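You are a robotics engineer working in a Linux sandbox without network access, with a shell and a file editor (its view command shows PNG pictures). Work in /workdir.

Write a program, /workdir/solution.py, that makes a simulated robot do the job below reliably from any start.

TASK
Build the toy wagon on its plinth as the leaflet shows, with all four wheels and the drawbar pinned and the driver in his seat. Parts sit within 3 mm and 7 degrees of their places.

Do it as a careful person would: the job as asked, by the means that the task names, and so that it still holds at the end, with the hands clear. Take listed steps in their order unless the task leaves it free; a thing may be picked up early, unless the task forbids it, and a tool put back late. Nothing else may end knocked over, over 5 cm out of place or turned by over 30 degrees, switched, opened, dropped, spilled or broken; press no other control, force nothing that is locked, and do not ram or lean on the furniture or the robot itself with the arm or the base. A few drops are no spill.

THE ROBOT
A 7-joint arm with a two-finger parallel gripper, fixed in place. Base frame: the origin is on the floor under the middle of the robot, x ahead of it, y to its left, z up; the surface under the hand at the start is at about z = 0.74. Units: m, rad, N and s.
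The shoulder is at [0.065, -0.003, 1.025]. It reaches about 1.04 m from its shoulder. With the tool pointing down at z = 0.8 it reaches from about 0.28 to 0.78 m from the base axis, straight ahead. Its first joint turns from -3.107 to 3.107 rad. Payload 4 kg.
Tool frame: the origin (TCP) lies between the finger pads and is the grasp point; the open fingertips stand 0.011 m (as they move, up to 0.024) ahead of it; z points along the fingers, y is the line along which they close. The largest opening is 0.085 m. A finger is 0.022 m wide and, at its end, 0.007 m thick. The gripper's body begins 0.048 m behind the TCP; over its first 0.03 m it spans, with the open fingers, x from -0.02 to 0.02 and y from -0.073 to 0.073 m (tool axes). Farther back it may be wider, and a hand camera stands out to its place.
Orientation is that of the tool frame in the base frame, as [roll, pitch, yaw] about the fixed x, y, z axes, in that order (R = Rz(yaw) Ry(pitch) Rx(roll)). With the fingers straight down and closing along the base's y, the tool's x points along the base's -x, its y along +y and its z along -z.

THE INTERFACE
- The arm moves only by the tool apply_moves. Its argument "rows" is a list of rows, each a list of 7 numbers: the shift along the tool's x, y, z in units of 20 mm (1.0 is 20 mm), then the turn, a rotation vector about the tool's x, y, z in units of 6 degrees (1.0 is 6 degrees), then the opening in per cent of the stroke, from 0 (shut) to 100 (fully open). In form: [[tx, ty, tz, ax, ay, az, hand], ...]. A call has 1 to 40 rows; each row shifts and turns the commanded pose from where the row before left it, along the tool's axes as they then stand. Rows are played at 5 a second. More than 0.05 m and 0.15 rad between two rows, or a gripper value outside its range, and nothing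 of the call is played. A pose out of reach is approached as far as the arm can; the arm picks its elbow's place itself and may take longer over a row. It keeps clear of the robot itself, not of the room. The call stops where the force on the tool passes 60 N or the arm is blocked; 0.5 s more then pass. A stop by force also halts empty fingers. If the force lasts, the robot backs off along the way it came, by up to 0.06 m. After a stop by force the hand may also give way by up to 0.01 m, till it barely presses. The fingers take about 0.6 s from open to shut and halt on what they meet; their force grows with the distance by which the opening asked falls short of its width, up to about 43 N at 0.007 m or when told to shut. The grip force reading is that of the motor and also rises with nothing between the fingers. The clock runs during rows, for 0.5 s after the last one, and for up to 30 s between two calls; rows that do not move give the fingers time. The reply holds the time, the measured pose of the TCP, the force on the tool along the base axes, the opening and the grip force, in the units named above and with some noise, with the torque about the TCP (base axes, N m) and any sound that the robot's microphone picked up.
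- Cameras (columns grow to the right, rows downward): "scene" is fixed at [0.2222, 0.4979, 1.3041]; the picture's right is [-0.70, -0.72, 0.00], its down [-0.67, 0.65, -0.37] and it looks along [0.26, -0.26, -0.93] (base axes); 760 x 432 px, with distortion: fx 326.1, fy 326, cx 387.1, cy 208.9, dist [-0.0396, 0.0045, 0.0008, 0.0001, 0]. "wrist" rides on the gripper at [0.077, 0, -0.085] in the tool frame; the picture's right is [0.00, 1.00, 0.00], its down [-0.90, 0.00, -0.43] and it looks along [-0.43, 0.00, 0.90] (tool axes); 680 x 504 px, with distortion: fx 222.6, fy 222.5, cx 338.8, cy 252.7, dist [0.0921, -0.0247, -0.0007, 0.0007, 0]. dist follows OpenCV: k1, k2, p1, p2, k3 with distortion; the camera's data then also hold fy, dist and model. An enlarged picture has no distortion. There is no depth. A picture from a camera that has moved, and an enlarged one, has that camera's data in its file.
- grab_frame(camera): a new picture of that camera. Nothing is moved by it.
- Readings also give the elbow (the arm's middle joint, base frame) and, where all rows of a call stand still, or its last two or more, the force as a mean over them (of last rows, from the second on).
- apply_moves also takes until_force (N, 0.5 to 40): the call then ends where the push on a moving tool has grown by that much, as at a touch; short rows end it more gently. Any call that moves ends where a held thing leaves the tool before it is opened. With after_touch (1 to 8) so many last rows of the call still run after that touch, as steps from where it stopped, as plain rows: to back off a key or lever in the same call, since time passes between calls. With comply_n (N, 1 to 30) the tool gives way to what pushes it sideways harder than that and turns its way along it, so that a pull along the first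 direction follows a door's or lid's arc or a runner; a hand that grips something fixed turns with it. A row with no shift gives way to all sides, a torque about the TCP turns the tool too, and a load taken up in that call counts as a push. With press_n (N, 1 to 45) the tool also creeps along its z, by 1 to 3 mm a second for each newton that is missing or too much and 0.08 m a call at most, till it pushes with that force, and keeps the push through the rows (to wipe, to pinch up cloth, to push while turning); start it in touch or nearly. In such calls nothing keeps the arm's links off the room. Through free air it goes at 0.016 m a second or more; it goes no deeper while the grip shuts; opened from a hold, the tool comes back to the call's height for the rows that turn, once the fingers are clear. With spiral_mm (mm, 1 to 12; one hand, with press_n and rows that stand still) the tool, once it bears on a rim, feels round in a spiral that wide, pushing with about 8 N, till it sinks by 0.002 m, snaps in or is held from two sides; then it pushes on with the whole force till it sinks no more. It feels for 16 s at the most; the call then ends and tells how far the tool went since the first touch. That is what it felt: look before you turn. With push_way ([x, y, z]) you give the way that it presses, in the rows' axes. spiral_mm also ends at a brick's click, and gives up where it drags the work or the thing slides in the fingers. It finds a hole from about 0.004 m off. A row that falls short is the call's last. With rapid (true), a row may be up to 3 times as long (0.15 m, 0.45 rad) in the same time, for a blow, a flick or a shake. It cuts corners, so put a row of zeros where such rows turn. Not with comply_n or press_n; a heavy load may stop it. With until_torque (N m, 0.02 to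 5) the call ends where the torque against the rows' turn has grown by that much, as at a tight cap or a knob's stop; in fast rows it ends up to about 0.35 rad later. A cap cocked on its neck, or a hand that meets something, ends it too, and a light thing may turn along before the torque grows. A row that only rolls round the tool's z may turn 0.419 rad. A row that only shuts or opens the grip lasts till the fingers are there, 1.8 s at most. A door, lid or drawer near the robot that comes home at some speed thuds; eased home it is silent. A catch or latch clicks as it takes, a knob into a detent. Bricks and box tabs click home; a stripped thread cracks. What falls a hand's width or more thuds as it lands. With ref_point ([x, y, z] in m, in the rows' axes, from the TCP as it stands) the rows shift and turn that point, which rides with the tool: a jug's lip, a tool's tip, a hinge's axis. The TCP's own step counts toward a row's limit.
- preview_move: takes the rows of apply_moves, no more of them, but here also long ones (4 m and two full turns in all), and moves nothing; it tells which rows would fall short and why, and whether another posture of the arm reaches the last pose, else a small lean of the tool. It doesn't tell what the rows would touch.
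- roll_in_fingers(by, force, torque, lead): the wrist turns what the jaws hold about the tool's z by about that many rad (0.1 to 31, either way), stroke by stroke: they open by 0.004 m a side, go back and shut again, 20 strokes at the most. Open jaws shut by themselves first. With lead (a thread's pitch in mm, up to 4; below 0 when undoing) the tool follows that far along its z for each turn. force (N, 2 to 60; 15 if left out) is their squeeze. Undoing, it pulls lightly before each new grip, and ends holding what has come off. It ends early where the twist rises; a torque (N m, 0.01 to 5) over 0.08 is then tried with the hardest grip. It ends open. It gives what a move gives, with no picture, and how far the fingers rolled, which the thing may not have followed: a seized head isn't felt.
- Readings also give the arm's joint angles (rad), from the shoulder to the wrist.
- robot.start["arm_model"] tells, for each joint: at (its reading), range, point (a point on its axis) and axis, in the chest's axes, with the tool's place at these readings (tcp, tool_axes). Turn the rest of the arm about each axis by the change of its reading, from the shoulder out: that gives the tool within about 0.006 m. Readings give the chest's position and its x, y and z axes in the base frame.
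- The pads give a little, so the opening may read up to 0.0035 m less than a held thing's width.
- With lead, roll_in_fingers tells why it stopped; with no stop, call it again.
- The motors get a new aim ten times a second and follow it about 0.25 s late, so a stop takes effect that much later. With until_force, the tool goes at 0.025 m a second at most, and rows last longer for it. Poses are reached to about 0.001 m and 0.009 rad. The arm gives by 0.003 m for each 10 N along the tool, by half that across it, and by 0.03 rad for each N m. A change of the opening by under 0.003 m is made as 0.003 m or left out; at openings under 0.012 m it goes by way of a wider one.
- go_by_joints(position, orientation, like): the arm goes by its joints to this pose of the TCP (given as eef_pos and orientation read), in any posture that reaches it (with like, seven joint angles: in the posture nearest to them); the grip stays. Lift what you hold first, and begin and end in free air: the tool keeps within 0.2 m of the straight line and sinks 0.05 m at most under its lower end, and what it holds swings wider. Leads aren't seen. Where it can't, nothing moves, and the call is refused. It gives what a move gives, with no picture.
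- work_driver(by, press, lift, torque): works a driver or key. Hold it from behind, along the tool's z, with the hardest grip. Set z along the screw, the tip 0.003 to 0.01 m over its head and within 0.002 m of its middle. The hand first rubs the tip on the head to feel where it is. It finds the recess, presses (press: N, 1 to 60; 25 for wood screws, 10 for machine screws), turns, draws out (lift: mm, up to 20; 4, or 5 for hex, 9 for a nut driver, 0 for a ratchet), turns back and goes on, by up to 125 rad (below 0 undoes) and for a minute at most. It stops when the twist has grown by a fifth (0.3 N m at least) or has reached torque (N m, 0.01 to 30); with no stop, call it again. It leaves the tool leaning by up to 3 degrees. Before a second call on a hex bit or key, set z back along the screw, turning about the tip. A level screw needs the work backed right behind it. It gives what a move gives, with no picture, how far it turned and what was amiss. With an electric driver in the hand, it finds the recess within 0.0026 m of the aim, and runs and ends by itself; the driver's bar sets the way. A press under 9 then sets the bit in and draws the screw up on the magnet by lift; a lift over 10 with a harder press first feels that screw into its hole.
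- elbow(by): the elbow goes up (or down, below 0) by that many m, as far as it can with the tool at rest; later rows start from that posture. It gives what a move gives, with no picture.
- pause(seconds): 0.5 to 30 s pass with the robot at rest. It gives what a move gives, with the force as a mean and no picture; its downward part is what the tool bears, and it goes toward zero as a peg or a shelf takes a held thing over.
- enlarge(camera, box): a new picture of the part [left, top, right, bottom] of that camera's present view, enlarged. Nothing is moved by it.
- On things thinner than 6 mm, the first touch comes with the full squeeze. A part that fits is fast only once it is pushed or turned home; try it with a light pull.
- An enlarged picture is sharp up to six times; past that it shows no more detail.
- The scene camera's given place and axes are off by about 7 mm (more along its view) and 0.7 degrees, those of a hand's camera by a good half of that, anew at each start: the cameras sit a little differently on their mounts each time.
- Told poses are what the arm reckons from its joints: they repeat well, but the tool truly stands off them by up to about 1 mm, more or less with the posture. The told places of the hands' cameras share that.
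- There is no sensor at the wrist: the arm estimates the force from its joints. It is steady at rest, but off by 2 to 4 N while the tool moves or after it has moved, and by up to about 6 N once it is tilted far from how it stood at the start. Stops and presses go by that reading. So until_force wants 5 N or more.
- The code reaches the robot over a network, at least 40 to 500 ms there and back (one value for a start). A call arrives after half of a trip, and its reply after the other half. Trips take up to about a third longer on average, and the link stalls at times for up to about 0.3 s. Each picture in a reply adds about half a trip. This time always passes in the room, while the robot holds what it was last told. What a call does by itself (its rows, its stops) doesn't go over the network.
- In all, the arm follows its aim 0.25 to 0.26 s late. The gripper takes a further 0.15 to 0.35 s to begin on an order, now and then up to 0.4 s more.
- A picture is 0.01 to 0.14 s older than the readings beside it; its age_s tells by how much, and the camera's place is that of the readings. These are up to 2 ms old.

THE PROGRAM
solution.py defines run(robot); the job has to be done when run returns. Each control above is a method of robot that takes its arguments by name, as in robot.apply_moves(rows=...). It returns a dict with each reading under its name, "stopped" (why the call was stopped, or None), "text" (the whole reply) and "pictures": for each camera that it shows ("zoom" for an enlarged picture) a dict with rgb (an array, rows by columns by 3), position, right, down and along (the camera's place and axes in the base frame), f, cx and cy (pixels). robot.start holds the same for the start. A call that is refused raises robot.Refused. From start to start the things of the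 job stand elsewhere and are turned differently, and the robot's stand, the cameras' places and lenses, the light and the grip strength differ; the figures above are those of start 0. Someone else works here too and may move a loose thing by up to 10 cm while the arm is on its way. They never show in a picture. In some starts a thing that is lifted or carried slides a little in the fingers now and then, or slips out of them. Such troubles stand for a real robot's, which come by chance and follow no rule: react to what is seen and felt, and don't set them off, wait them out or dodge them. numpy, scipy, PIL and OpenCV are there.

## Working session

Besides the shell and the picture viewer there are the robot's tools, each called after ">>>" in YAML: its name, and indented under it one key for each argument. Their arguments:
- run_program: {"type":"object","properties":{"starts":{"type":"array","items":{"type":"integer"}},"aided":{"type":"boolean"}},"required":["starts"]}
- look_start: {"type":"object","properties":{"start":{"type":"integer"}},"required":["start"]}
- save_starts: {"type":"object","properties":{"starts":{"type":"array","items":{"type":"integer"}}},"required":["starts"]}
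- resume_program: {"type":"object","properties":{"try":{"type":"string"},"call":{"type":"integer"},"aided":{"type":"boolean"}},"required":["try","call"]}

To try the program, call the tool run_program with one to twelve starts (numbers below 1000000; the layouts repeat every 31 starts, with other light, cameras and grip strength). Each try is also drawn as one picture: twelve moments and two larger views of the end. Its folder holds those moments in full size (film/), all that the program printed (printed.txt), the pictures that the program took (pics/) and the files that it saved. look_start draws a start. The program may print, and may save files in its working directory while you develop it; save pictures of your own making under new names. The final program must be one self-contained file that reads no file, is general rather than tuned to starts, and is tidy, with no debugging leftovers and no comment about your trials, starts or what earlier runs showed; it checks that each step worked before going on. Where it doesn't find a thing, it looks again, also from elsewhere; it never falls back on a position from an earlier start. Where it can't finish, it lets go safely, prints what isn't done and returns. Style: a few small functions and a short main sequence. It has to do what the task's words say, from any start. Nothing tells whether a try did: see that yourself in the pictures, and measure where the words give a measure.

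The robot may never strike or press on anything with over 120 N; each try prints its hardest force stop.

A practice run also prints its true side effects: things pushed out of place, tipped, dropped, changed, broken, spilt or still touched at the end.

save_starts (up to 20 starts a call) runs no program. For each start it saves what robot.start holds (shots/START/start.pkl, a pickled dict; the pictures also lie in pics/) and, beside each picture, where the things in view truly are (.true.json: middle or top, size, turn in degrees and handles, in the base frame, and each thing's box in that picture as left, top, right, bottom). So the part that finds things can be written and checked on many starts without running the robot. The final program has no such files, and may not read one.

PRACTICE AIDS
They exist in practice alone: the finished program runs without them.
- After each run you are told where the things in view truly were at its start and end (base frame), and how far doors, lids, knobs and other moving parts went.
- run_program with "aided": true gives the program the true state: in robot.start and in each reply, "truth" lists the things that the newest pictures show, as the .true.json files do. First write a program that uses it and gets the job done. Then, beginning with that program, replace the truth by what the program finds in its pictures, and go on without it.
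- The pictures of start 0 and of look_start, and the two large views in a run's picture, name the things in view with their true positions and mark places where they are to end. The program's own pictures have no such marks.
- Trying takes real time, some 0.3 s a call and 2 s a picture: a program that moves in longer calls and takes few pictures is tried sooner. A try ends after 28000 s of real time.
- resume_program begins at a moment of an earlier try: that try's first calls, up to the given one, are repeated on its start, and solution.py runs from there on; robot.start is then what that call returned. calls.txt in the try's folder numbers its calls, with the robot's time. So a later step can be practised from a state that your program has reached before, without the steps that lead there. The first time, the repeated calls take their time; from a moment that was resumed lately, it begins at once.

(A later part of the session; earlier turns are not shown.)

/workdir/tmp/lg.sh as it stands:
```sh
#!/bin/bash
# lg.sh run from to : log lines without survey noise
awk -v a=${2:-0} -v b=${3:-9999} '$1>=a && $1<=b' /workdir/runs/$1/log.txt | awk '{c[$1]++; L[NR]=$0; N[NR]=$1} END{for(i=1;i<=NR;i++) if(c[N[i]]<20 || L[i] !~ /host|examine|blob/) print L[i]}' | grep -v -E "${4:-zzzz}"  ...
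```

```bash
cd /workdir && cat src/25_kit.py src/40_arm.py src/dev_log.py
```

```text
# ---------------------------------------------------------------- the kit

# The wagon's frame has its origin in the middle of the deck's top, x toward the tail and z up.
BENCH_HEIGHT = 740.0
BOARD, BENCH, AXLE = -63.0, -75.0, -28.0
BOARD_X, BOARD_Y = (-230, 115), (-440, 440)
AXLE_ENDS = list(product((62, -62), (1, -1)))
HITCH_HOLE = (-88, 0)
SEAT_HOLES = [(-52, 18), (-52, -18)]
STAKE_HOLES = list(product((82, -8), (28, -28)))
DECK_HOLES = np.array([HITCH_HOLE, *SEAT_HOLES, *STAKE_HOLES], float)


def chassis_shape():
    shape = Shape(step=2.5).box((-100, 100), (-40, 40), (-16, 0), WOOD).box((-100, -74), (-20, 20), (-35, -16), WOOD)
    for (x, y), radius in zip(DECK_HOLES, (2.8, 4.3, 4.3, 5.3, 5.3, 5.3, 5.3)):
        shape.hole((x, y, 0), radius, WOOD)
    for x in (-62, 62):
        shape.box((x - 12, x + 12), (-48, 48), (-40, -16), WOOD)
    for x, side in AXLE_ENDS:
        shape.turned([(47, 6), (86.5, 6), (88, 4.5)], WOOD, frame((x, 0, AXLE), X * -side * np.pi / 2))
        out = ring(20)
        rim = out * 2.65 + np.outer(np.sqrt(36 - (2.65 * out[:, 0]) ** 2), Z) + (x, side * 77.5, AXLE)
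        shape.add_edges(rim, unit(np.roll(rim, 1, axis=0) - np.roll(rim, -1, axis=0)), Z, -out, WOOD, RIM)
    return shape


def block_shape(half_x, half_y, height, holes=(), radius=0):
    shape = Shape(step=2.5).box((-half_x, half_x), (-half_y, half_y), (-height, 0))
    for x, y in holes:
        shape.hole((x, y, 0), radius)
    return shape


class Kind:
    """A sort of part: its shape, the turns that leave it the same, the ways it can lie and the ways to grip it."""

    def __init__(self, name, count, colour, shape, ups, odd_ups=(), flips=(), is_round=False):
        self.name, self.count, self.colour, self.shape, self.is_round = name, count, colour, shape, is_round
        self.flips = np.array([frame(), *(frame(turn=axis * np.pi) for axis in flips)])
        spins = [frame(turn=Z * angle * DEG) for angle in range(0, 360, 15 if is_round else 360)]
        self.same = np.array([flip @ spin for flip in self.flips for spin in spins])
        self.ups, self.steady = unit(np.array([*ups, *odd_ups], float)), len(ups)
        self.grips, self.widths, self.costs = np.zeros((0, 4, 4)), np.zeros(0), np.zeros(0)

    def grip(self, points, width, closing, toward, reach, leans, cost=0.0):
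        """Adds grips about the points. The tool leans off toward by the leans (degrees, either way) about the
        closing line, and the foremost corner of the pads gets by reach beyond the point."""
        for point, lean, flip in product(points, sorted({*leans, *(-np.array(leans))}), (1, -1)):
            sin, cos = abs(np.sin(lean * DEG)), np.cos(lean * DEG)
            tool = axes_frame(closing * flip, moved(frame(turn=closing * lean * DEG), toward), point)
            inset = min(PAD_HALF_WIDTH, reach / 2 / max(sin, 1e-6))
            aside = (PAD_HALF_WIDTH - inset) * np.sign(tool[:3, 0] @ toward)
            tool = tool @ frame((-aside, 0, (reach - inset * sin) / cos - fingertip(width)))
            self.grips = np.append(self.grips, [tool], axis=0)
            self.widths, self.costs = np.append(self.widths, width), np.append(self.costs, cost)
        return self

    def lying(self, up, yaw, at):
        """Its pose when it rests with that direction up and its middle over a point of a level surface."""
        pose = frame(turn=Z * yaw) @ frame(turn=turn_between(up, Z))
        middle = moved(pose, self.shape.middle)
        return shifted(pose, at - np.r_[middle[:2], moved(pose, self.shape.corners)[:, 2].min()])

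    def aligned(self, target, pose):
        """Of the poses that are as good as the target, the one that is turned least from pose."""
        options = target @ self.flips
        if self.is_round:
            options = [frame(target[:3, 3], turn_between(pose[:3, 2], option[:3, 2])) @ shifted(pose, -pose[:3, 3])
                       for option in options]
        return min(options, key=lambda option: angle_between(option, pose))


def pin_kind():
    shape = Shape(1.0).turned([(0, 1.3), (3, 2.5), (26, 2.5), (26, 4), (33, 4), (33, 6.5), (34, 7), (43.5, 7),
                               (45, 6.2), (46, 4.2)], BROWN)
    kind = Kind("linchpin", 5, BROWN, shape, [X], [Z, -Z, (1, 0, 0.145), (1, 0, -0.4), (1, 0, -1)], is_round=True)
    kind.grip([(-6.5, 0, 38.5)], 14, Y, -Z, 4.0, (0,), 0.5)
    kind.grip([(0, 0, 38.5)], 14, Y, -X, 5.5, (0, 15, 30, 38, 45, 52, 60))
    kind.grip([(0, 0, 32), (0, 0, 45)], 14, Y, -X, 5.5, (0,), 1)
    kind.grip([(0, 0, 38.5)], 14, Y, -Z, 5.5, (0, 16, 24))
    kind.grip([(0, 0, 38.5)], 14, Y, -X, 3.5, (0, 20, 32, 45), 6)
    kind.grip([(0, 0, 49)], 14, Y, -X, 3.5, (0,), 6)
    kind.grip([(0, 0, 14)], 5, Y, -X, 4.5, (0, 8, 20, 45), 4)
    kind.grip([(0, 0, 16), (0, 0, 2)], 5, Y, -X, 3.0, (0, 8, 20, 32), 9)
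    return kind.grip([(0, 0, 12)], 5, Y, Z, 8.0, (0, 20), 4)


def wheel_kind():
    shape = Shape(2.0).turned([(-12, 10), (-11, 11), (-6, 11), (-6, 27.5), (-4.5, 29), (4.5, 29), (6, 27.5), (6, 11),
                               (11, 11), (12, 10)], RED)
    kind = Kind("wheel", 4, RED, shape, [Z], [X, (0.33, 0, 0.94)], [X], is_round=True)
    kind.grip([(0, 0, 0)], 58, Y, -X, 12.0, (0, 8, 16))
    return kind.grip([(0, 0, 0)], 58, Y, -Z, 9.0, (0, 20, 35, 45, 55), 1)


def stake_kind():
    shape = Shape().turned([(0, 3.5), (1.5, 5), (12, 5), (12, 7.5), (18, 7.5), (19.5, 6.3), (24, 7.5), (44, 7.5),
                            (48.5, 6.3), (50, 7.5), (56, 7.5), (56, 5), (66.5, 5), (68, 3.5)], WOOD)
    kind = Kind("stake", 4, WOOD, shape, [X], is_round=True)
    kind.grip([(0, 0, 46)], 15, Y, -Z, 12.0, (0, 10, 20, 30))
    return kind.grip([(0, 0, 36)], 15, Y, -X, 6.0, (0, 20, 35, 45, 55), 1)


def driver_kind():
    shape = Shape().turned([(0, 8.5), (1.5, 10), (27, 10), (30, 8), (32, 5.5)], YELLOW)
    shape.turned([(32, 5.5), (33.5, 7.6), (36, 9), (40, 9), (44, 7.5)], WOOD)
    shape.turned([(44, 12), (46, 12), (46, 8), (52, 7.1), (53, 6)], GREY)
    kind = Kind("driver", 1, YELLOW, shape, [Z, (1, 0, 0.047)], is_round=True)
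    kind.grip([(0, 0, 45)], 24, Y, -Z, 9.0, (0, 10, 20, 30), 1)
    return kind.grip([(0, 0, 20)], 20, Y, -X, 7.0, (0, 20, 35, 45))


def rail_kind():
    shape = Shape(2.5).box((-61, 61), (-10, 10), (-5.1, 5.1), BLUE)
    for x, side in product((-45, 45), (1, -1)):
        shape.hole((x, 0, 5.1 * side), 5.5, BLUE, Z * side)
    kind = Kind("side rail", 2, BLUE, shape, [Z], [Y], [X, Y, Z])
    for x, cost in ((0, 0), (22, 1.5), (48, 5)):
        kind.grip([(x, 0, 0)], 20, Y, -Z, 4.0, (0, 10, 20, 30, 40), cost)
    return kind.grip([(64, 0, 0)], 20, Y, -Z, 4.0, (0,), 12)


def drawbar_kind():
    shape = Shape(2.0).box((-80, 10.6), (-8, 8), (-5, 5), BLUE).box((10.6, 14), (-6.9, 6.9), (-3.6, 3.6), BLUE)
    shape.box((-92, -80), (-21.5, 21.5), (-5, 5), BLUE).box((-90, -82), (-24, 24), (-3.3, 3.3), BLUE).joined()
    shape.hole(Z * 5, 3.3, BLUE).hole(Z * -5, 3.3, BLUE, -Z)
    kind = Kind("drawbar", 1, BLUE, shape, [Z], flips=[X])
    kind.grip([(-50, 0, 0)], 16, Y, -Z, 3.5, (0, 10, 20, 30, 40))
    kind.grip([(-86, 0, 0)], 48, Y, -Z, 3.5, (0, 15, 30), 4)
    return kind.grip([(-5, 0, 0)], 16, Y, -Z, 3.5, (0, 15, 30, 40), 4)


def seat_kind():
    shape = Shape().box((-15, 15), (-28, 28), (0, 18), BLUE).box((11.5, 15), (-28, 28), (18, 32), BLUE)
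    shape.joined().hole(Z * 18, 10.9, BLUE)
    for y in (-18, 18):
        shape.turned([(-10, 2.8), (-8.8, 4), (0, 4)], WOOD, frame(Y * y))
    kind = Kind("seat", 1, BLUE, shape, [-X], [Z, (-0.63, 0, 0.77), (0.63, 0, 0.77), X, (0.47, 0, -0.88), Y, -Y])
    kind.grip([(0, 0, 9)], 56, Y, -Z, 6.5, (0, 10, 20, 30, 40))
    kind.grip([(0, y, 9) for y in (-16, 0, 16)], 30, X, -Z, 4.0, (0, 15, 30), 2)
    for toward in (X, -X, Z):
        kind.grip([(0, 0, 9)], 56, Y, toward, 7.0, (0, 20, 40), 2)
    return kind


CHASSIS = chassis_shape()
PIN, WHEEL, STAKE, DRIVER = pin_kind(), wheel_kind(), stake_kind(), driver_kind()
RAIL, DRAWBAR, SEAT = rail_kind(), drawbar_kind(), seat_kind()
KINDS = (WHEEL, STAKE, RAIL, DRAWBAR, SEAT, DRIVER, PIN)


class Part(Thing):
    def __init__(self, kind, pose):
        super().__init__(kind.shape, pose)
        self.kind, self.score, self.is_close = kind, 1.0, False

    @property
    def centre(self):
        """About where its centre of mass is."""
        poses, halves, _ = zip(*self.shape.solids)
        return moved(self.pose, np.average(np.array(poses)[:, :3, 3], axis=0, weights=np.prod(halves, axis=1)))


class Slot:
    """Where a part sits in a host. out is the shift that just frees it; it may be let go by drop short of its seat.
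    Into a tight slot, a part has to be twisted."""

    def __init__(self, kind, host, local, out, drop=0.0, is_tight=False):
        self.kind, self.host, self.local, self.drop, self.is_tight = kind, host, local, drop, is_tight
        self.way, self.depth = unit(out), norm(out)

    @property
    def pose(self):
        return self.host.pose @ self.local

    def offset(self, part):
        """How far a part is out along the slot, how far aside of it, and by how much it is turned."""
        shift = part.pose[:3, 3] - self.pose[:3, 3]
        turn = angle_between(self.kind.aligned(self.pose, part.pose), part.pose)
        return shift @ self.way, norm(np.cross(shift, self.way)), turn

    def holds(self, part):
        if part.kind is not self.kind or norm(part.pose[:3, 3] - self.pose[:3, 3]) > self.depth + 4:
            return False
        out, aside, turn = self.offset(part)
        return -5 < out < self.depth and aside < 4 and turn < 15 * DEG
# ---------------------------------------------------------------- the arm

def camera_pose(picture):
    along = unit(np.array(picture["along"], float))
    return axes_frame(unit(np.cross(along, picture["right"])), along, 1000 * np.array(picture["position"]))


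def upright(spin, at=(0, 0, 0)):
    """The tool pointing down, with the camera's side toward that heading."""
    return frame(at, Z * spin) @ frame(turn=X * np.pi)


class Arm:
    """Moves and pictures. Every move starts from the last reading, so errors do not add up."""

    def __init__(self, robot):
        self.robot, self.asked, self.origin = robot, STROKE, np.eye(4)
        self.note(robot.start)
        self.lens = robot.start["pictures"]["wrist"]
        self.mount, self.mount_error = inv(self.tool) @ camera_pose(self.lens), np.eye(4)
        self.white = np.ones(3)
        model = robot.start["arm_model"]
        shoulder, elbow, wrist, tcp = 1000 * np.array([*model["point"][1::2], model["tcp"]])
        self.links = norm(elbow - shoulder), norm(wrist - elbow), norm(tcp - wrist)
        self.shoulder = 1000 * np.array(robot.start["chest position"]) + shoulder @ np.array(robot.start["chest axes"])

    def rebase(self, pose):
        """From here on, poses are counted from this one."""
        self.origin = self.origin @ pose
        self.tool, self.shoulder = inv(pose) @ self.tool, moved(inv(pose), self.shoulder)

    def note(self, reply):
        turn = Rotation.from_euler("xyz", reply["orientation"]).as_rotvec()
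        self.tool = inv(self.origin) @ frame(1000 * np.array(reply["eef_pos"]), turn)
        self.opening, self.joints = 1000 * reply["opening"], np.array(reply["joint angles"])
        self.force = np.array(reply["wrist_force"]) @ self.origin[:3, :3]
        return not reply["stopped"]

    def follow(self, poses, **options):
        """Goes through the poses, a row each. Tells whether nothing stopped it."""
        poses = [self.within_reach(pose) for pose in poses]
        while poses:
            poses = [pose for leg in zip([self.tool, *poses], poses) for pose in line(*leg, 49, 0.149)]
            piece, poses = poses[:40], poses[40:]
            steps = [inv(a) @ b for a, b in zip([self.tool, *piece], piece)]
            rows = [np.r_[step[:3, 3] / 20, turn_of(step) / (6 * DEG), 100 * self.asked / STROKE] for step in steps]
            is_free = self.note(self.robot.apply_moves(rows=np.round(rows, 5).tolist(), **options))
            if not is_free or norm((piece[-1] - self.tool)[:3, 3]) > 30:
                return False
        return True

    def move(self, pose, step=45.0, **options):
        return self.follow(line(self.tool, pose, step), **options)

    def set_fingers(self, opening):
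        self.asked = min(opening, STROKE)
        self.follow([self.tool])

    def posture(self, tools):
        """Joint angles that reach the poses with the elbow straight up, and how far the wrist is from the shoulder."""
        upper, fore, hand = self.links
        y, z = tools[..., :3, 1], tools[..., :3, 2]
        wrist = tools[..., :3, 3] - hand * z - self.shoulder
        span, ahead, side = norm(wrist), unit(wrist), unit(np.cross(Z, wrist))
        rise, drop = (np.arccos(np.clip((a * a + span ** 2 - b * b) / (2 * a * span), -1, 1))
                      for a, b in ((upper, fore), (fore, upper)))
        forearm = ahead * np.cos(drop)[..., None] - np.cross(ahead, side) * np.sin(drop)[..., None]
        hinge = unit(np.cross(forearm, z))
        hinge = hinge * np.where(dot(hinge, side) < 0, -1, 1)[..., None]
        about = [np.arctan2(dot(np.cross(a, b), axis), dot(a, b))
                 for a, b, axis in ((side, hinge, -forearm), (forearm, z, hinge), (-hinge, y, -z))]
        lower = [heading(wrist), np.arccos(ahead[..., 2]) - rise, 0 * span, rise + drop]
        return np.stack(lower + about, axis=-1), span

    def within_reach(self, pose):
        """The pose, leaned outward by as much as the arm is too short for it."""
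        at, z, hand = pose[:3, 3], pose[:3, 2], self.links[2]
        wrist = at - hand * z - self.shoulder
        lack, axis = max(norm(wrist) + 5 - sum(self.links[:2]), 0), np.cross(z, unit(wrist))
        return frame(at, axis * lack / hand / max(axis @ axis, 0.3)) @ shifted(pose, -at)

    def strain(self, tools):
        """How awkward the poses are for the arm; endless where they are out of reach or lean too far."""
        joints, span = self.posture(tools)
        twist, bend, roll = np.abs(joints[..., 4]) / DEG, joints[..., 5] / DEG, np.abs(joints[..., 6]) / DEG
        spare = sum(self.links[:2]) - span
        lean = np.arccos(np.clip(-tools[..., 2, 2], -1, 1)) / DEG
        excesses = ((45 - spare) / 18, (10 - spare) / 4, (330 - span) / 35, (twist - 55) / 20, (25 - bend) / 10,
                    (roll - 135) / 22)
        cost = sum(np.maximum(excess, 0) ** 2 for excess in excesses) + (lean / 30) ** 2
        return np.where((spare > -30) & (span > 258) & (bend < 113) & (lean < 61), cost, np.inf)

    def roll(self, tools, near=None):
        """How far the poses are rolled from where the last joint is at its middle, counted the short way to near."""
        joints = self.posture(tools)[0]
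        x, z = tools[..., :3, 0], tools[..., :3, 2]
        roll = heading(x - z * x[..., 2:] / (z[..., 2:] - 1.000001)) - joints[..., 0]
        near = joints[..., 6] if near is None else near
        return near + (roll - near + np.pi) % (2 * np.pi) - np.pi

    def swing(self, start, end):
        """Poses from start to end, rolling the way round that the last joint allows."""
        twist, bend, roll = self.posture(end)[0][4:]
        if bend * self.joints[5] < 0 and abs(self.joints[4]) > np.pi / 4:
            roll += np.pi * (np.sign(self.joints[4]) - np.sign(roll))
        ends = [np.r_[pose[:3, 3], turn_between(-Z, pose[:3, 2]), self.roll(pose, near) + self.posture(pose)[0][0]]
                for pose, near in ((start, self.joints[4] + self.joints[6]), (end, twist + roll))]
        change = ends[1] - ends[0]
        count = int(max(norm(change[:3]) / 40, (norm(change[3:6]) + abs(change[6])) / 0.14)) + 1
        return [frame(v[:3], v[3:6]) @ upright(v[6]) for v in np.linspace(*ends, count + 1)[1:]]

    def is_at(self, pose):
        return norm((pose - self.tool)[:3, 3]) < 8 and angle_between(self.within_reach(pose), self.tool) < 2 * DEG

    def raise_elbow(self):
        if abs(self.joints[2]) > 25 * DEG:
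            with suppress(self.robot.Refused):
                self.note(self.robot.elbow(by=0.3))

    def is_wound(self):
        """Whether the shoulder or the wrist has turned over."""
        return np.abs(self.joints[[2, 4]]).max() > 100 * DEG

    def rest(self):
        """A high pose at which shoulder and wrist are almost straight."""
        bearing = heading(self.tool[:3, 3] - self.shoulder)
        return frame(self.shoulder, Z * bearing) @ upright(0, (540, 0, 20)) @ frame(turn=Y * 40 * DEG)

    def unwind(self):
        """Takes an empty hand from high up to the rest pose by the joints, into a plain posture."""
        joints, pose = self.posture(self.rest())[0], self.origin @ self.rest()
        joints[0] += heading(self.origin[:3, 0])
        orientation = Rotation.from_matrix(pose[:3, :3]).as_euler("xyz")
        with suppress(self.robot.Refused):
            self.note(self.robot.go_by_joints(position=(pose[:3, 3] / 1000).tolist(), orientation=orientation.tolist(),
                                              like=joints.tolist()))

    def look(self, points=None, margin=6):
        """A picture from the hand, enlarged as far as it still takes in the points."""
        size = np.array(self.lens["rgb"].shape[1::-1])
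        middle = half = size / 2
        if points is not None:
            local = moved(inv(self.tool @ self.mount @ self.mount_error), points)
            slopes = np.clip(local[:, :2] / np.maximum(local[:, 2:], 1), -1.5, 1.5)
            bulge = np.polyval([*self.lens.get("dist", (0, 0))[1::-1], 1], np.minimum(dot(slopes, slopes), 2))
            pixels = np.clip(self.lens["f"] * slopes * bulge[:, None] + (self.lens["cx"], self.lens["cy"]), 0, size)
            half = size / 2 * np.clip(((np.ptp(pixels, axis=0) + 2 * margin) / size).max(), 1 / 6, 1)
            middle = np.clip((pixels.min(axis=0) + pixels.max(axis=0)) / 2, half, size - half)
        box = [int(round(edge)) for edge in (*(middle - half), *(middle + half))]
        return self.view_of(self.robot.enlarge(camera="wrist", box=box)["pictures"]["zoom"])

    def view_of(self, picture):
        camera = inv(self.origin) @ camera_pose(picture)
        self.tool = camera @ inv(self.mount)
        fingers = Thing(finger_shape(round(self.opening)), self.tool)
        return View(picture, camera @ self.mount_error, fingers, self.white)
import pickle, time, builtins, traceback
_run = run
RESUME = None      # (run folder, call)
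EXPERIMENT = None  # function of the builder
MAX_CALLS, MAX_TIME, MAX_SETBACKS = 1100, 5400, 7
S = dict(n=0, b=None, last=None, truth=[], setbacks=0)
class Watchdog(BaseException): pass
def truth_of(word, near=None):
    o = inv(S['b'].arm.origin)
    T = [(t['name'][:12], moved(o, 1000 * np.array(t['centre'])).round(1), t.get('tilt')) for t in S['truth'] if word in t['name']]
    return T if near is None else min(T, key=lambda t: norm(t[1] - near), default=None)
def restore(robot, folder, call):
    d = pickle.load(open(f'/workdir/runs/{folder}/states.pkl', 'rb'))
    st = [s for s in d['states'] if s['n'] <= call][-1]
    later = [s for s in d['states'] if s['n'] == call + 1]
    st = later[0] if later else st
    class Old: start = d['start']
    S['start'] = d['start']
    arm = Arm(Old); arm.robot = robot; arm.rebase(st['origin']); arm.mount_error = st['err']; arm.white = st['white']
    B = Builder(arm); b = B.bench
    b.parts = [Part(KINDS[k], p) for k, p in st['parts']]
    for f, p in zip(b.fixtures, st['fix']): f.pose = p
    if st['held']:
        k, B.grasp, B.width = st['held']; B.held = Part(KINDS[k], arm.tool @ B.grasp)
    arm.note(robot.pause(seconds=0.5)); arm.asked = 0 if st['held'] else arm.opening
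    return B
def run(robot):
    log = open('log.txt', 'w'); states = []; t0 = time.time(); brief = []
    S['n'] = first = RESUME[1] if RESUME else 0; S['start'] = dict(robot.start)
    def pr(*a):
        line = ' '.join(str(x) for x in a)
        log.write(f"{S['n']:4d} {line}\n"); log.flush()
        if not line.startswith((' ', 'STEP')): brief.append(f"{S['n']}:{line}")
        S['setbacks'] += line.startswith('Setback')
        if S['setbacks'] > MAX_SETBACKS: S['setbacks'] = -99; raise Watchdog('setbacks')
    globals()['print'] = pr
    np.set_printoptions(suppress=True, precision=2, linewidth=200)
    class Spy:
        def __getattr__(self, k):
            f = getattr(robot, k)
            if k in ('start', 'Refused'): return f
            def call(**kw):
                if S['n'] - first > MAX_CALLS or time.time() - t0 > MAX_TIME: raise Watchdog('calls or time')
                r = f(**kw); S['n'] += 1; S['last'] = r
                if r.get('truth'): S['truth'] = r['truth']
                if r.get('stopped'): pr('      stopped:', str(r['stopped'])[11:60])
                if S['b']:
                    b = S['b']; a = b.arm
                    states.append(dict(n=S['n'], call=k, origin=a.origin, mount=a.mount, err=a.mount_error, white=a.white, opening=a.opening, joints=a.joints,
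                        parts=[(KINDS.index(p.kind), p.pose) for p in b.bench.parts], fix=[f.pose for f in b.bench.fixtures],
                        held=b.held and (KINDS.index(b.held.kind), b.grasp, b.width), truth=r.get('truth'),
                        pos=np.array(r['pictures']['zoom']['position']) if k == 'enlarge' else None))
                return r
            return call
    init = Builder.__init__
    def spy_init(self, *a):
        init(self, *a); S['b'] = self
    Builder.__init__ = spy_init
    try:
        if RESUME: (EXPERIMENT or build)(restore(Spy(), *RESUME))
        else: _run(Spy())
    except Watchdog as w:
        pr('WATCHDOG', w)
    except Exception:
        pr('CRASH', traceback.format_exc()[-700:])
    pickle.dump(dict(states=states, start=S['start']), open('states.pkl', 'wb'))
    builtins.print(' | '.join(brief)[-1500:], f"| {S['n'] - first} calls {time.time()-t0:.0f}s cpu {time.process_time():.0f}s")
```

```bash
cd /workdir && cat src/10_geometry.py src/20_shapes.py | grep -v '^$'
```

```text
"""Builds the toy wagon on its plinth, in the order of the leaflet.
Every part is found by fitting its shape to pictures of the hand camera. A planner picks a grip that suits both
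where the part lies and where it goes, by way of a holder or a free spot on the mat if it has to. Each part is
measured again in the fingers, put in under a force guard and looked at afterwards.
Lengths are in mm, angles in rad unless named otherwise, and poses are 4 x 4 matrices in the base frame.
"""
from contextlib import suppress
from functools import lru_cache
from itertools import islice, product
import cv2
import numpy as np
from scipy.linalg import block_diag
from scipy.spatial import cKDTree
from scipy.spatial.transform import Rotation
X, Y, Z = np.eye(3)
DEG = np.pi / 180
DEBUG = True
class Setback(Exception):
    """A step did not work; it may when it is tried afresh."""
# ---------------------------------------------------------------- geometry
def frame(at=(0, 0, 0), turn=(0, 0, 0)):
    pose = np.eye(4)
    pose[:3, :3] = cv2.Rodrigues(np.array(turn, float))[0]
    pose[:3, 3] = at
    return pose
def axes_frame(y, z, at=(0, 0, 0)):
    pose = frame(at)
    pose[:3, :3] = np.column_stack([np.cross(y, z), y, z])
    return pose
def inv(pose):
    return np.linalg.inv(pose)
def moved(pose, points):
    return np.asarray(points) @ pose[:3, :3].T + pose[:3, 3]
def shifted(poses, by):
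    poses = poses.copy()
    poses[..., :3, 3] += by
    return poses
def norm(vectors):
    return np.linalg.norm(vectors, axis=-1)
def unit(vectors):
    return vectors / np.maximum(norm(vectors), 1e-9)[..., None]
def dot(a, b):
    return np.sum(a * b, axis=-1)
def turn_of(pose):
    return Rotation.from_matrix(pose[:3, :3]).as_rotvec()
def angle_between(one, other):
    return np.arccos(np.clip((np.sum(one[:3, :3] * other[:3, :3]) - 1) / 2, -1, 1))
def turn_between(a, b):
    """The shortest turn that takes direction a to direction b."""
    axis = np.cross(a, b)
    return unit(axis if norm(axis) > 1e-8 else np.cross(a, (0.1, 0.9, 0.3))) * np.arctan2(norm(axis), a @ b)
def heading(vector):
    return np.arctan2(vector[..., 1], vector[..., 0])
def line(start, end, step=45.0, turn=0.14, count=1):
    """Poses in even steps from start (left out) to end."""
    shift, spin = end[:3, 3] - start[:3, 3], turn_of(inv(start) @ end)
    count = int(np.ceil(max(norm(shift) / step, norm(spin) / turn, count)))
    return [shifted(start @ frame(turn=spin * k / count), shift * k / count) for k in range(1, count + 1)]
def ring(count):
    angles = (np.arange(count) + 0.5) * 2 * np.pi / count
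    return np.column_stack([np.cos(angles), np.sin(angles), np.zeros(count)])
def middles(length, step):
    """Where the pieces of a length, cut into steps, have their middles, from -1 to 1."""
    count = max(1, int(np.ceil(length / step)))
    return (np.arange(count) + 0.5) * 2 / count - 1
# ---------------------------------------------------------------- shapes
GREY, WOOD, BROWN, RED, BLUE, YELLOW = range(6)
OUTLINE, CREASE, RIM = range(3)
CORNERS = np.array(list(product((-1, 1), repeat=3)))
class Shape:
    """A rigid body: solids that hide and hinder, balls that fill it, hulls to draw it and edge samples to fit it."""
    def __init__(self, step=1.5):
        self.step = step
        self.solids, self.hulls = [], []
        self.balls, self.corners = np.zeros((0, 4)), np.zeros((0, 3))
        self.edges = np.zeros((0, 14))  # point, tangent, the normals of both faces, colour, sort of edge
    def add_edges(self, points, tangents, one, other, colour, sort):
        columns = np.broadcast_arrays(points, tangents, one, other)
        self.edges = np.vstack([self.edges, np.hstack([*columns, np.tile([colour, sort], (len(points), 1))])])
    def add_solid(self, pose, half, is_round, corners, colour):
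        self.solids.append((pose, half, is_round))
        self.hulls.append((corners, colour))
        self.corners = np.vstack([self.corners, corners])
        radius = half.min()
        room = (half - radius) * ((0.7, 0.7, 1) if is_round else 1)
        grid = [np.linspace(-r, r, min(int(np.ceil(1.3 * r / radius)) + 1, 16)) for r in room]
        inner = [[*moved(pose, centre), radius] for centre in product(*grid)]
        outer = [[*corner, 0] for corner in corners[::2 if is_round else 1]]
        self.balls = np.vstack([self.balls, inner, outer])
    def box(self, xs, ys, zs, colour=GREY, at=np.eye(4)):
        low, high = np.sort([xs, ys, zs]).T
        half, pose = (high - low) / 2, at @ frame((high + low) / 2)
        self.add_solid(pose, half, False, moved(pose, CORNERS * half), colour)
        for k, i, j in product(range(3), (-1, 1), (-1, 1)):
            along, one, other = np.roll(pose[:3, :3].T, -k, axis=0) * [[1], [i], [j]]
            a, b, c = np.roll(half, -k)
            points = pose[:3, 3] + one * b + other * c + np.outer(middles(2 * a, self.step) * a, along)
            self.add_edges(points, along, one, other, colour, CREASE)
        return self
    def turned(self, profile, colour=GREY, at=np.eye(4)):
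        """A body of revolution about z; the profile lists (height, radius) from the bottom up."""
        profile = np.array([(profile[0][0], 0), *profile, (profile[-1][0], 0)], float)
        slopes, turn = unit(np.diff(profile, axis=0)), at[:3, :3].T
        for (height, radius), before, after in zip(profile[1:], slopes, slopes[1:]):
            if before[1] * after[0] > before[0] * after[1]:
                out = ring(max(12, int(2 * np.pi * radius / self.step)))
                faces = [(out * rise - Z * flare) @ turn for rise, flare in (before, after)]
                self.add_edges(moved(at, out * radius + Z * height), np.cross(Z, out) @ turn, *faces, colour, OUTLINE)
        for (z0, r0), (z1, r1), (rise, flare) in zip(profile, profile[1:], slopes):
            if z1 > z0:
                corners = moved(at, np.vstack([ring(16) * r0 + Z * z0, ring(16) * r1 + Z * z1]))
                half = np.array([min(r0, r1), min(r0, r1), (z1 - z0) / 2])
                self.add_solid(at @ frame(Z * (z0 + z1) / 2), half, True, corners, colour)
                faces, out = ring(60), unit(ring(60) + np.roll(ring(60), 1, axis=0))
                faces = (faces * rise - Z * flare) @ turn
                for share in (middles(z1 - z0, self.step) + 1) / 2:
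                    points = moved(at, out * (r0 + (r1 - r0) * share) + Z * (z0 + (z1 - z0) * share))
                    self.add_edges(points, (Z * rise + out * flare) @ turn, faces, np.roll(faces, 1, axis=0),
                                   colour, OUTLINE)
        return self
    def hole(self, centre, radius, colour=GREY, facing=Z):
        out = moved(frame(turn=turn_between(Z, facing)), ring(20))
        self.add_edges(centre + out * radius, np.cross(facing, out), facing, -out, colour, RIM)
        return self
    def joined(self):
        """Drops the edges at which one box goes on as another."""
        past = 0.2 * (self.edges[:, 6:9] - self.edges[:, 9:12])
        gaps = [Thing(self, frame()).distance(self.edges[:, :3] + step) for step in (past, -past)]
        self.edges = self.edges[(np.minimum(*gaps) > 0) | (self.edges[:, 13] != CREASE)]
        return self
    @property
    def middle(self):
        return (self.corners.min(axis=0) + self.corners.max(axis=0)) / 2
class Thing:
    """A shape at a pose."""
    def __init__(self, shape, pose):
        self.shape, self.pose = shape, pose
    @property
    def middle(self):
        return moved(self.pose, self.shape.middle)
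    @property
    def corners(self):
        return moved(self.pose, self.shape.corners)
    def distance(self, points):
        """How far the points are from the surface, below 0 inside."""
        nearest = np.full(len(points), np.inf)
        for pose, half, is_round in self.shape.solids:
            over = np.abs(moved(inv(self.pose @ pose), points))
            over = np.column_stack([norm(over[:, :2]), over[:, 2]]) - half[1:] if is_round else over - half
            nearest = np.minimum(nearest, norm(np.maximum(over, 0)) + np.minimum(over.max(axis=1), 0))
        return nearest
    def hides(self, points, eye, grown):
        """Which of the points the thing, grown by a margin, hides from the eye."""
        hidden = np.zeros(len(points), bool)
        for pose, half, is_round in self.shape.solids:
            back, half = inv(self.pose @ pose), half + grown
            start = moved(back, points)
            way = moved(back, eye) - start + 1e-9
            enter, leave = np.sort([(-half - start) / way, (half - start) / way], axis=0)
            if is_round:
                a, b = dot(way[:, :2], way[:, :2]), dot(way[:, :2], start[:, :2])
                root = np.sqrt(np.maximum(b * b - a * (dot(start[:, :2], start[:, :2]) - half[0] ** 2), 0))
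                enter[:, :2], leave[:, :2] = ((-b - root) / a)[:, None], ((-b + root) / a)[:, None]
            hidden |= np.maximum(enter.max(axis=1), 0) < np.minimum(leave.min(axis=1), 1)
        return hidden
def clearance(balls, poses, things, enough=12.0):
    """For each pose of a body of balls, its gap to the nearest of the things, up to enough."""
    poses = np.asarray(poses).reshape(-1, 4, 4)
    points = (balls[:, :3] @ poses[:, :3, :3].transpose(0, 2, 1) + poses[:, None, :3, 3]).reshape(-1, 3)
    radii = np.tile(balls[:, 3], len(poses))
    gaps, feet, low_enough = np.full(len(poses), float(enough)), points[:, 2] - radii, np.arange(len(points))
    for thing in sorted(things, key=lambda thing: -thing.corners[:, 2].max()):
        low, high = thing.corners.min(axis=0) - enough, thing.corners.max(axis=0) + enough
        near = low_enough = low_enough[feet[low_enough] < high[2]]
        for k in (1, 0):
            near = near[np.abs(points[near, k] - (low[k] + high[k]) / 2) - radii[near] < (high[k] - low[k]) / 2]
        if len(near):
            np.minimum.at(gaps, near // len(balls), thing.distance(points[near]) - radii[near])
    return gaps
def lowest(balls, poses):
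    """For each pose of a body of balls, the height of its lowest point."""
    return (poses[..., 2, :3] @ balls[:, :3].T - balls[:, 3]).min(axis=-1) + poses[..., 2, 3]
# ---------------------------------------------------------------- the hand
STROKE = 85.0
PAD_HALF_WIDTH = 11.0
PLAY, LEAST_PLAY = 9.0, 5.0  # by how much the fingers stand wider than a part as they come and go
def fingertip(opening):
    """How far the fingertips stand ahead of the tool's origin; they swing on links."""
    return np.sqrt(57.15 ** 2 - (opening / 2 - 5.7) ** 2) - 32.9
@lru_cache(None)
def finger_shape(opening):
    shape, tip, pad = Shape(step=100), fingertip(opening), opening / 2
    for side in (frame(), frame(turn=Z * np.pi)):
        shape.box((-PAD_HALF_WIDTH, PAD_HALF_WIDTH), (pad, pad + 7), (tip - 38, tip), at=side)
        shape.box((-8, 8), (pad + 3, pad + 14), (tip - 40, tip - 7), at=side)
        shape.box((-15, 15), (pad + 2, pad + 32), (tip - 58, tip - 37), at=side)
        for width, start, end in ((20, (13, -84), (pad + 8, tip - 38)), (15, (57, -82), (pad + 27, tip - 48))):
            start, end = np.r_[0, start], np.r_[0, end]
            link = side @ frame(start, turn_between(Z, unit(end - start)))
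            shape.box((-width, width), (-7, 10), (-6, norm(end - start)), at=link)
    return shape.box((-21, 21), (-42, 42), (-90, -48))
@lru_cache(None)
def hand_balls(opening):
    """The fingers with the gripper's body, the wrist and the cameras on both sides."""
    body = Shape(step=100).turned([(-150, 44), (-76, 44)]).turned([(-360, 52), (-150, 52)])
    body.box((-95, -40), (-50, 50), (-205, -140))
    body.box((-25, 25), (-25, 25), (-30, 4), at=frame((77, 0, -85), Y * -25.5 * DEG))
    return np.vstack([finger_shape(opening).balls, body.balls + (0, 0, 0, 5)])
```

```bash
cd /workdir && tmp/lg.sh 031_start16 150 420 'host|track|loose|stopped' | head -120
```

```text
 152 slid [-0.1 0.2 -0.4] 0.89
 152 twisted [24.2 0.7 0.4] sunk -0.1 [-0.5 2. 0.3] ('wooden linch', array([63.2, 76.4, -0.5]), 0)
 154 slid [-0.2 -0.1 0.8] 0.96
 154 twisted [22.2 0.4 0.2] sunk -0.3 [-0.5 -0.3 1.3] ('wooden linch', array([64. , 77.1, -3.5]), 0)
 156 slid [-0.4 0.3 -0.2] 0.96
 156 twisted [19.5 0.6 0.5] sunk -0.3 [1.8 -1.1 0.7] ('wooden linch', array([64. , 77.1, -5.5]), 1)
 158 slid [-0.5 -0.2 0.1] 0.95
 158 twisted [16.4 0.7 0. ] sunk 0.6 [-0.3 -0.1 4.5] ('wooden linch', array([64. , 77.1, -8.5]), 1)
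 160 slid [-0.5 0.3 -0. ] 0.86
 160 twisted [13.6 0.3 0.5] sunk 0.8 [0.1 1.6 4. ] ('wooden linch', array([64. , 77.1, -11.5]), 0)
 162 slid [0. 0.3 0. ] 0.82
 162 twisted [10.5 0.1 0.1] sunk 1.3 [1.1 0.8 3.6] ('wooden linch', array([64. , 77.1, -13.5]), 0)
 164 slid [-0.5 0.2 0.2] 0.9
 164 twisted [8.2 0.4 0.2] sunk 1.2 [0.5 0.4 5.2] ('wooden linch', array([64. , 77.1, -16.5]), 0)
 166 slid [-0.2 0.3 -0.2] 0.89
 166 twisted [4.8 0.2 0.2] sunk 1.9 [1.9 -0.7 3.5] ('wooden linch', array([64. , 77.1, -19.5]), 1)
 168 slid [-0.4 0.2 0.5] 0.88
 168 twisted [3. 0.5 0.5] sunk 1.9 [1.4 1.3 5. ] ('wooden linch', array([63.2, 76.4, -22.5]), 1)
 170 slid [-0.4 0. -0.3] 0.9
 170 twisted [1.8 0.4 0.5] sunk 0.4 [-1.4 -0. 4.9] ('wooden linch', array([63.2, 76.4, -22.5]), 1)
 172 slid [-0.1 0. -0.3] 0.92
 172 twisted [-1.6 0.3 0.3] sunk 1.3 [0.4 -2.4 4.1] ('wooden linch', array([63.2, 76.4, -25.5]), 1)
 174 slid [-0.4 -0.3 0.6] 0.88
 174 twisted [-0.6 0.3 0.1] sunk 0.8 [0.5 -0.5 2.3] ('wooden linch', array([64. , 77.1, -25.5]), 2)
 178 examine linchpin [63. 76. -48.] [0.4 0.5 0.6] 0.95
 178 STEP 5 linchpin
 178 route 97.4 [([-163, 400, -61], 10, [-128, 345, -52]), ([-128, 345, -60], 0, [63, -79, -48])]
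 183 blob linchpin [-141.7 399.8 -57.6] [0.99 0. 0.14] 0.87
 183 STEP 5 linchpin
 183 route 97.4 [([-164, 401, -61], 10, [-128, 345, -52]), ([-128, 345, -60], 0, [63, -79, -48])]
 189 shut 14 of 14 [-0.1 0. -0.6] [4.1 0.4 -0.8]
 193 in hand [-0. 0.1 -0.1] [-1.1 -1.1 -1.3] 0.96 1
 196 pushed [8. 0.5 0.3] of 26 [-0.4 -0.6 1.5]
 200 examine linchpin [-127. 345. -60.] [0.4 0.4 0.8] 1
 200 STEP 5 linchpin
 200 route 82.7 [([-127, 346, -59], 0, [63, -79, -48])]
 202 examine linchpin [-127. 345. -60.] [0. 0.5 0.8] 0.95
 206 shut 14 of 14 [-0.2 -0.3 -0.8] [2. 0.7 -2.6]
 210 in hand [0.4 0.1 0.3] [0.4 -0.6 -0.3] 0.88 1
 212 in hand [-0. -0. -0.1] [0.1 -0.2 -0. ] 0.9 1
 214 in hand [-0.2 -0.1 -0.3] [0.1 -0.2 0.3] 0.9 1
 216 in hand [-0.3 -0.2 -0.3] [0.5 -0.1 0.6] 0.82 1
 221 slid [0.1 -0.2 0.9] 0.89
 221 twisted [25.4 3.8 3.8] sunk -0.2 [1.5 -1.1 1.9] ('wooden linch', array([64.5, -78.3, 0.5]), 4)
 223 slid [1.1 -0.2 0.5] 0.92
 223 twisted [21.6 5.8 4. ] sunk -0.1 [2.6 -0.9 1.3] ('wooden linch', array([67.2, -80. , -3.5]), 5)
 225 slid [2. -1.1 0. ] 0.98
 225 twisted [20. 5.9 3.8] sunk -0.3 [5.5 0.6 2. ] ('wooden linch', array([67.2, -80. , -5.5]), 6)
 227 slid [3.6 -2. -0.5] 0.91
 227 twisted [14.2 5. 3.8] sunk -0 [10. -0.6 -0.5] ('wooden linch', array([67.2, -80. , -10.5]), 9)
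 229 slid [1.9 0.1 -0.2] 0.74
 229 twisted [9.8 4.1 3.1] sunk 0 [5.7 -1.1 2.8] ('wooden linch', array([67. , -81.4, -14.5]), 11)
 231 slid [-0.3 0. -1. ] 0.68
 231 twisted [5.7 3.6 3.3] sunk 0.1 [8. -1.4 2.9] ('wooden linch', array([67.8, -80.8, -17.5]), 15)
 233 slid [0.4 0. 0. ] 0.71
 233 twisted [1.7 4.2 3.3] sunk 0.1 [9.1 1.2 5.2] ('wooden linch', array([68.5, -81.5, -21.5]), 17)
 235 slid [0.3 -0.1 0.2] 0.69
 235 twisted [0. 4.3 3.2] sunk -0.1 [10.7 0.2 4.2] ('wooden linch', array([69.1, -82.3, -24.5]), 17)
 237 slid [0.7 0.1 -1.3] 0.62
 237 twisted [-0.5 2.4 3. ] sunk -0.1 [9.4 -0.6 5.3] ('wooden linch', array([68.5, -81.5, -23.5]), 23)
 241 examine linchpin [60. -78. -48.] [12.6 3.6 4.6] 0.2
 245 examine linchpin [60. -78. -48.] [-0.6 2. 4.9] 0.28
 245 STEP 5 linchpin
 245 route 97.2 [([-85, -348, -56], 16, [-160, 203, -56]), ([-160, 203, -56], 11, [-127, 345, -52]), ([-127, 345, -60], 0, [60, -78, -48])]
 249 blob linchpin [-88. -371.3 -56. ] [1. 0.05 -0. ] 0.87
 249 STEP 5 linchpin
 249 route 97.3 [([-85, -348, -56], 16, [-160, 203, -56]), ([-160, 203, -56], 11, [-127, 345, -52]), ([-127, 345, -60], 0, [60, -78, -48])]
 255 shut 13.7 of 14 [-1. 0. 0.4] [1.8 1.1 0.1]
 262 STEP 5 linchpin
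 262 route 86.5 [([-160, 203, -56], 10, [-132, -304, -52]), ([-132, -304, -60], 0, [60, -78, -48])]
 266 blob linchpin [-159.4 180.5 -56.1] [1. 0.01 -0. ] 0.85
 266 STEP 5 linchpin
 266 route 86.5 [([-159, 203, -56], 10, [-132, -304, -52]), ([-132, -304, -60], 0, [60, -78, -48])]
 272 shut 13.7 of 14 [0.3 -0.3 0. ] [2.6 -1.1 -1.7]
 276 in hand [0.4 -0.4 0.2] [0.7 -0.5 -0.1] 0.93 1
 279 pushed [8.4 0.3 0.2] of 26 [-1.3 -1.9 2.1]
 283 examine linchpin [-133. -304. -60.] [0.3 0.3 1. ] 0.99
 283 STEP 5 linchpin
 283 route 72.1 [([-133, -304, -60], 0, [60, -78, -48])]
 286 examine linchpin [-132. -304. -60.] [0. 0.4 1. ] 0.97
 290 shut 14 of 14 [-0.2 0.5 -1.2] [-1.8 -0.8 -0.2]
 295 in hand [-0.1 -0.1 -0.2] [0.9 -0.5 0.1] 0.87 1
 297 in hand [-0.2 -0.2 -0.3] [0.1 -0.3 0.3] 0.82 1
 299 in hand [-0.1 -0.3 -0.2] [-0.1 -0.1 0.5] 0.9 1
 301 in hand [-0.1 -0.3 -0.2] [-0. -0.1 0.4] 0.85 1
 306 slid [-0.1 -0.1 0.5] 0.89
 306 twisted [25.7 3.7 3.7] sunk -0.2 [0.1 -0.9 2.3] ('wooden linch', array([63.7, -79. , 0.5]), 4)
 308 slid [1.3 -0.3 0.1] 0.87
 308 twisted [21.5 6.2 3.9] sunk -0.1 [3.6 -1. -0.6] ('wooden linch', array([65.9, -78.5, -3.5]), 5)
 310 slid [3.8 -0.4 0.7] 0.92
 310 twisted [18. 5. 3.6] sunk 0 [7.2 -0.2 0.1] ('wooden linch', array([65.7, -79.9, -7.5]), 9)
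 312 slid [1.2 0. -1.2] 0.61
 312 twisted [13.1 4.2 3.3] sunk -0.2 [7.7 -2.6 0.8] ('wooden linch', array([66.4, -80.6, -11.5]), 11)
 314 slid [0.5 0.2 -0.9] 0.69
 314 twisted [7.9 2.9 3. ] sunk -0.1 [6.2 -2.6 1.1] ('wooden linch', array([66.4, -80.6, -16.5]), 16)
 316 slid [-0.3 0.1 -4. ] 0.65
 316 twisted [-0.9 2.6 2.9] sunk -0.2 [3.8 -2.4 4.1] ('wooden linch', array([67.7, -82.2, -23.5]), 24)
 320 examine linchpin [60. -78. -48.] [14.5 1.6 5. ] 0.19
 325 examine linchpin [60. -79. -48.] [0.4 1.4 2.7] 0.23
 325 STEP 5 linchpin
 325 route 97.8 [([-218, -176, -56], 64, [-160, 203, -56]), ([-160, 203, -56], 11, [-127, 345, -52]), ([-127, 345, -60], 0, [60, -79, -48])]
 330 blob linchpin [-201.1 -160.3 -56. ] [1. 0. 0.] 0.85
 330 STEP 5 linchpin
 330 route 97.8 [([-219, -175, -56], 64, [-160, 203, -56]), ([-160, 203, -56], 11, [-127, 345, -52]), ([-127, 345, -60], 0, [60, -79, -48])]
 337 shut 4.9 of 5 [0.2 1. 0. ] [0. -0.8 -1.6]
 345 STEP 5 linchpin
 345 route 85.5 [([-161, 204, -56], 10, [-132, -264, -52]), ([-132, -264, -60], 0, [60, -79, -48])]
 349 blob linchpin [-158.7 180.7 -56. ] [1. -0.02 -0. ] 0.88
 349 STEP 5 linchpin
 349 route 85.5 [([-159, 204, -56], 10, [-132, -264, -52]), ([-132, -264, -60], 0, [60, -79, -48])]
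 355 shut 14 of 14 [0.1 0.3 -0.1] [1. -0.3 -1.7]
 359 in hand [0.4 -0.2 0.2] [0.3 -0.2 -0. ] 0.98 1
 362 pushed [7.8 0.6 0.2] of 26 [3.3 -0.6 -1.2]
 366 examine linchpin [-132. -264. -60.] [0.5 0.1 1. ] 0.95
 366 STEP 5 linchpin
 366 route 70.7 [([-132, -264, -60], 0, [60, -79, -48])]
 369 examine linchpin [-133. -264. -60.] [0.1 0.3 0.8] 0.95
 373 shut 14 of 14 [0.1 -0. 0.3] [-1.6 0.2 -0.6]
 378 in hand [-0. 0.3 -0.2] [1.3 0.6 -0.2] 0.88 1
 380 in hand [-0.2 -0.3 -0.3] [0. -0.3 0.7] 0.88 1
```

```bash
cd /workdir; diff -r src tmp/src_leaned | grep -v '^Only' | cut -c1-220 | head -60
```

```text
# notes (mm; chassis frame: origin deck centre, x=u away from robot, y=v left, z absolute)
leaflet: 1 chassis 2 wheels 3 4 pins 4 drawbar 5 its pin 6 stakes 7 rails 8 seat (back toward rails) 9 driver
deck +-100 x +-40, z799..815; holes (-88,0) (-52,+-18) (-8,+-28) (82,+-28); axles u=+-62 z=787 d12 end 88 pin hole 77.5; blocks +-12 x +-48 z775..799
stands (-50|40,+-195) 64x32x12; stake block 76x76x20 at(-18,322.5); pin blocks u=-130 top 780 holes v=265,305,345,-265,-305; seat block (-160,-152)
mat u-230..115 v+-440 top 752; table 740, edge u=-250; leaflet foot u=137, v 80..430
truth lists max 16 things. pins creep on mat. someone moves parts (seat tipped after move)
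diff -r src/10_geometry.py tmp/src_leaned/10_geometry.py
9d8
< from contextlib import suppress
11c10
< from itertools import islice, product
---
> from itertools import product
diff -r src/20_shapes.py tmp/src_leaned/20_shapes.py
146c146
< PLAY, LEAST_PLAY = 9.0, 5.0  # by how much the fingers stand wider than a part as they come and go
---
> PLAY = 9.0  # by how much the fingers stand wider than a part as they come and go
diff -r src/25_kit.py tmp/src_leaned/25_kit.py
78c78
<     kind.grip([(-6.5, 0, 38.5)], 14, Y, -Z, 4.0, (0,), 0.5)
---
>     kind.grip([(-6.5, 0, 38.5)], 14, Y, -Z, 4.0, (0,), 0.5).grip([(-7.8, 0, 39)], 14, Y, -Z, 6.0, (10,), 3)
82,85c82
<     kind.grip([(0, 0, 38.5)], 14, Y, -X, 3.5, (0, 20, 32, 45), 6)
<     kind.grip([(0, 0, 49)], 14, Y, -X, 3.5, (0,), 6)
<     kind.grip([(0, 0, 14)], 5, Y, -X, 4.5, (0, 8, 20, 45), 4)
<     kind.grip([(0, 0, 16), (0, 0, 2)], 5, Y, -X, 3.0, (0, 8, 20, 32), 9)
---
>     kind.grip([(0, 0, 13)], 5, Y, -X, 5.0, (0, 20, 45), 4)
121c118
<     return kind.grip([(64, 0, 0)], 20, Y, -Z, 4.0, (0,), 12)
---
>     return kind
diff -r src/40_arm.py tmp/src_leaned/40_arm.py
85c85
<         twist, bend, roll = np.abs(joints[..., 4]) / DEG, joints[..., 5] / DEG, np.abs(joints[..., 6]) / DEG
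---
>         twist, bend, roll = (np.abs(joints[..., k]) / DEG for k in (4, 5, 6))
88c88
<         excesses = ((45 - spare) / 18, (10 - spare) / 4, (330 - span) / 35, (twist - 55) / 20, (25 - bend) / 10,
---
>         excesses = ((45 - spare) / 18, (10 - spare) / 4, (330 - span) / 35, (twist - 55) / 20, (25 - bend) / 18,
91c91
<         return np.where((spare > -30) & (span > 258) & (bend < 113) & (lean < 61), cost, np.inf)
---
>         return np.where((spare > -15) & (span > 258) & (bend < 113) & (lean < 61), cost, np.inf)
103,105d102
<         twist, bend, roll = self.posture(end)[0][4:]
<         if bend * self.joints[5] < 0 and abs(self.joints[4]) > np.pi / 4:
<             roll += np.pi * (np.sign(self.joints[4]) - np.sign(roll))
107c104
<                 for pose, near in ((start, self.joints[4] + self.joints[6]), (end, twist + roll))]
---
>                 for pose, near in ((start, self.joints[6]), (end, None))]
115,131c112,115
<     def raise_elbow(self):
<         if abs(self.joints[2]) > 25 * DEG:
<             with suppress(self.robot.Refused):
<                 self.note(self.robot.elbow(by=0.3))
< 
<     def is_wound(self):
<         """Whether the shoulder or the wrist has turned over."""
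<         return np.abs(self.joints[[2, 4]]).max() > 100 * DEG
< 
<     def rest(self):
```

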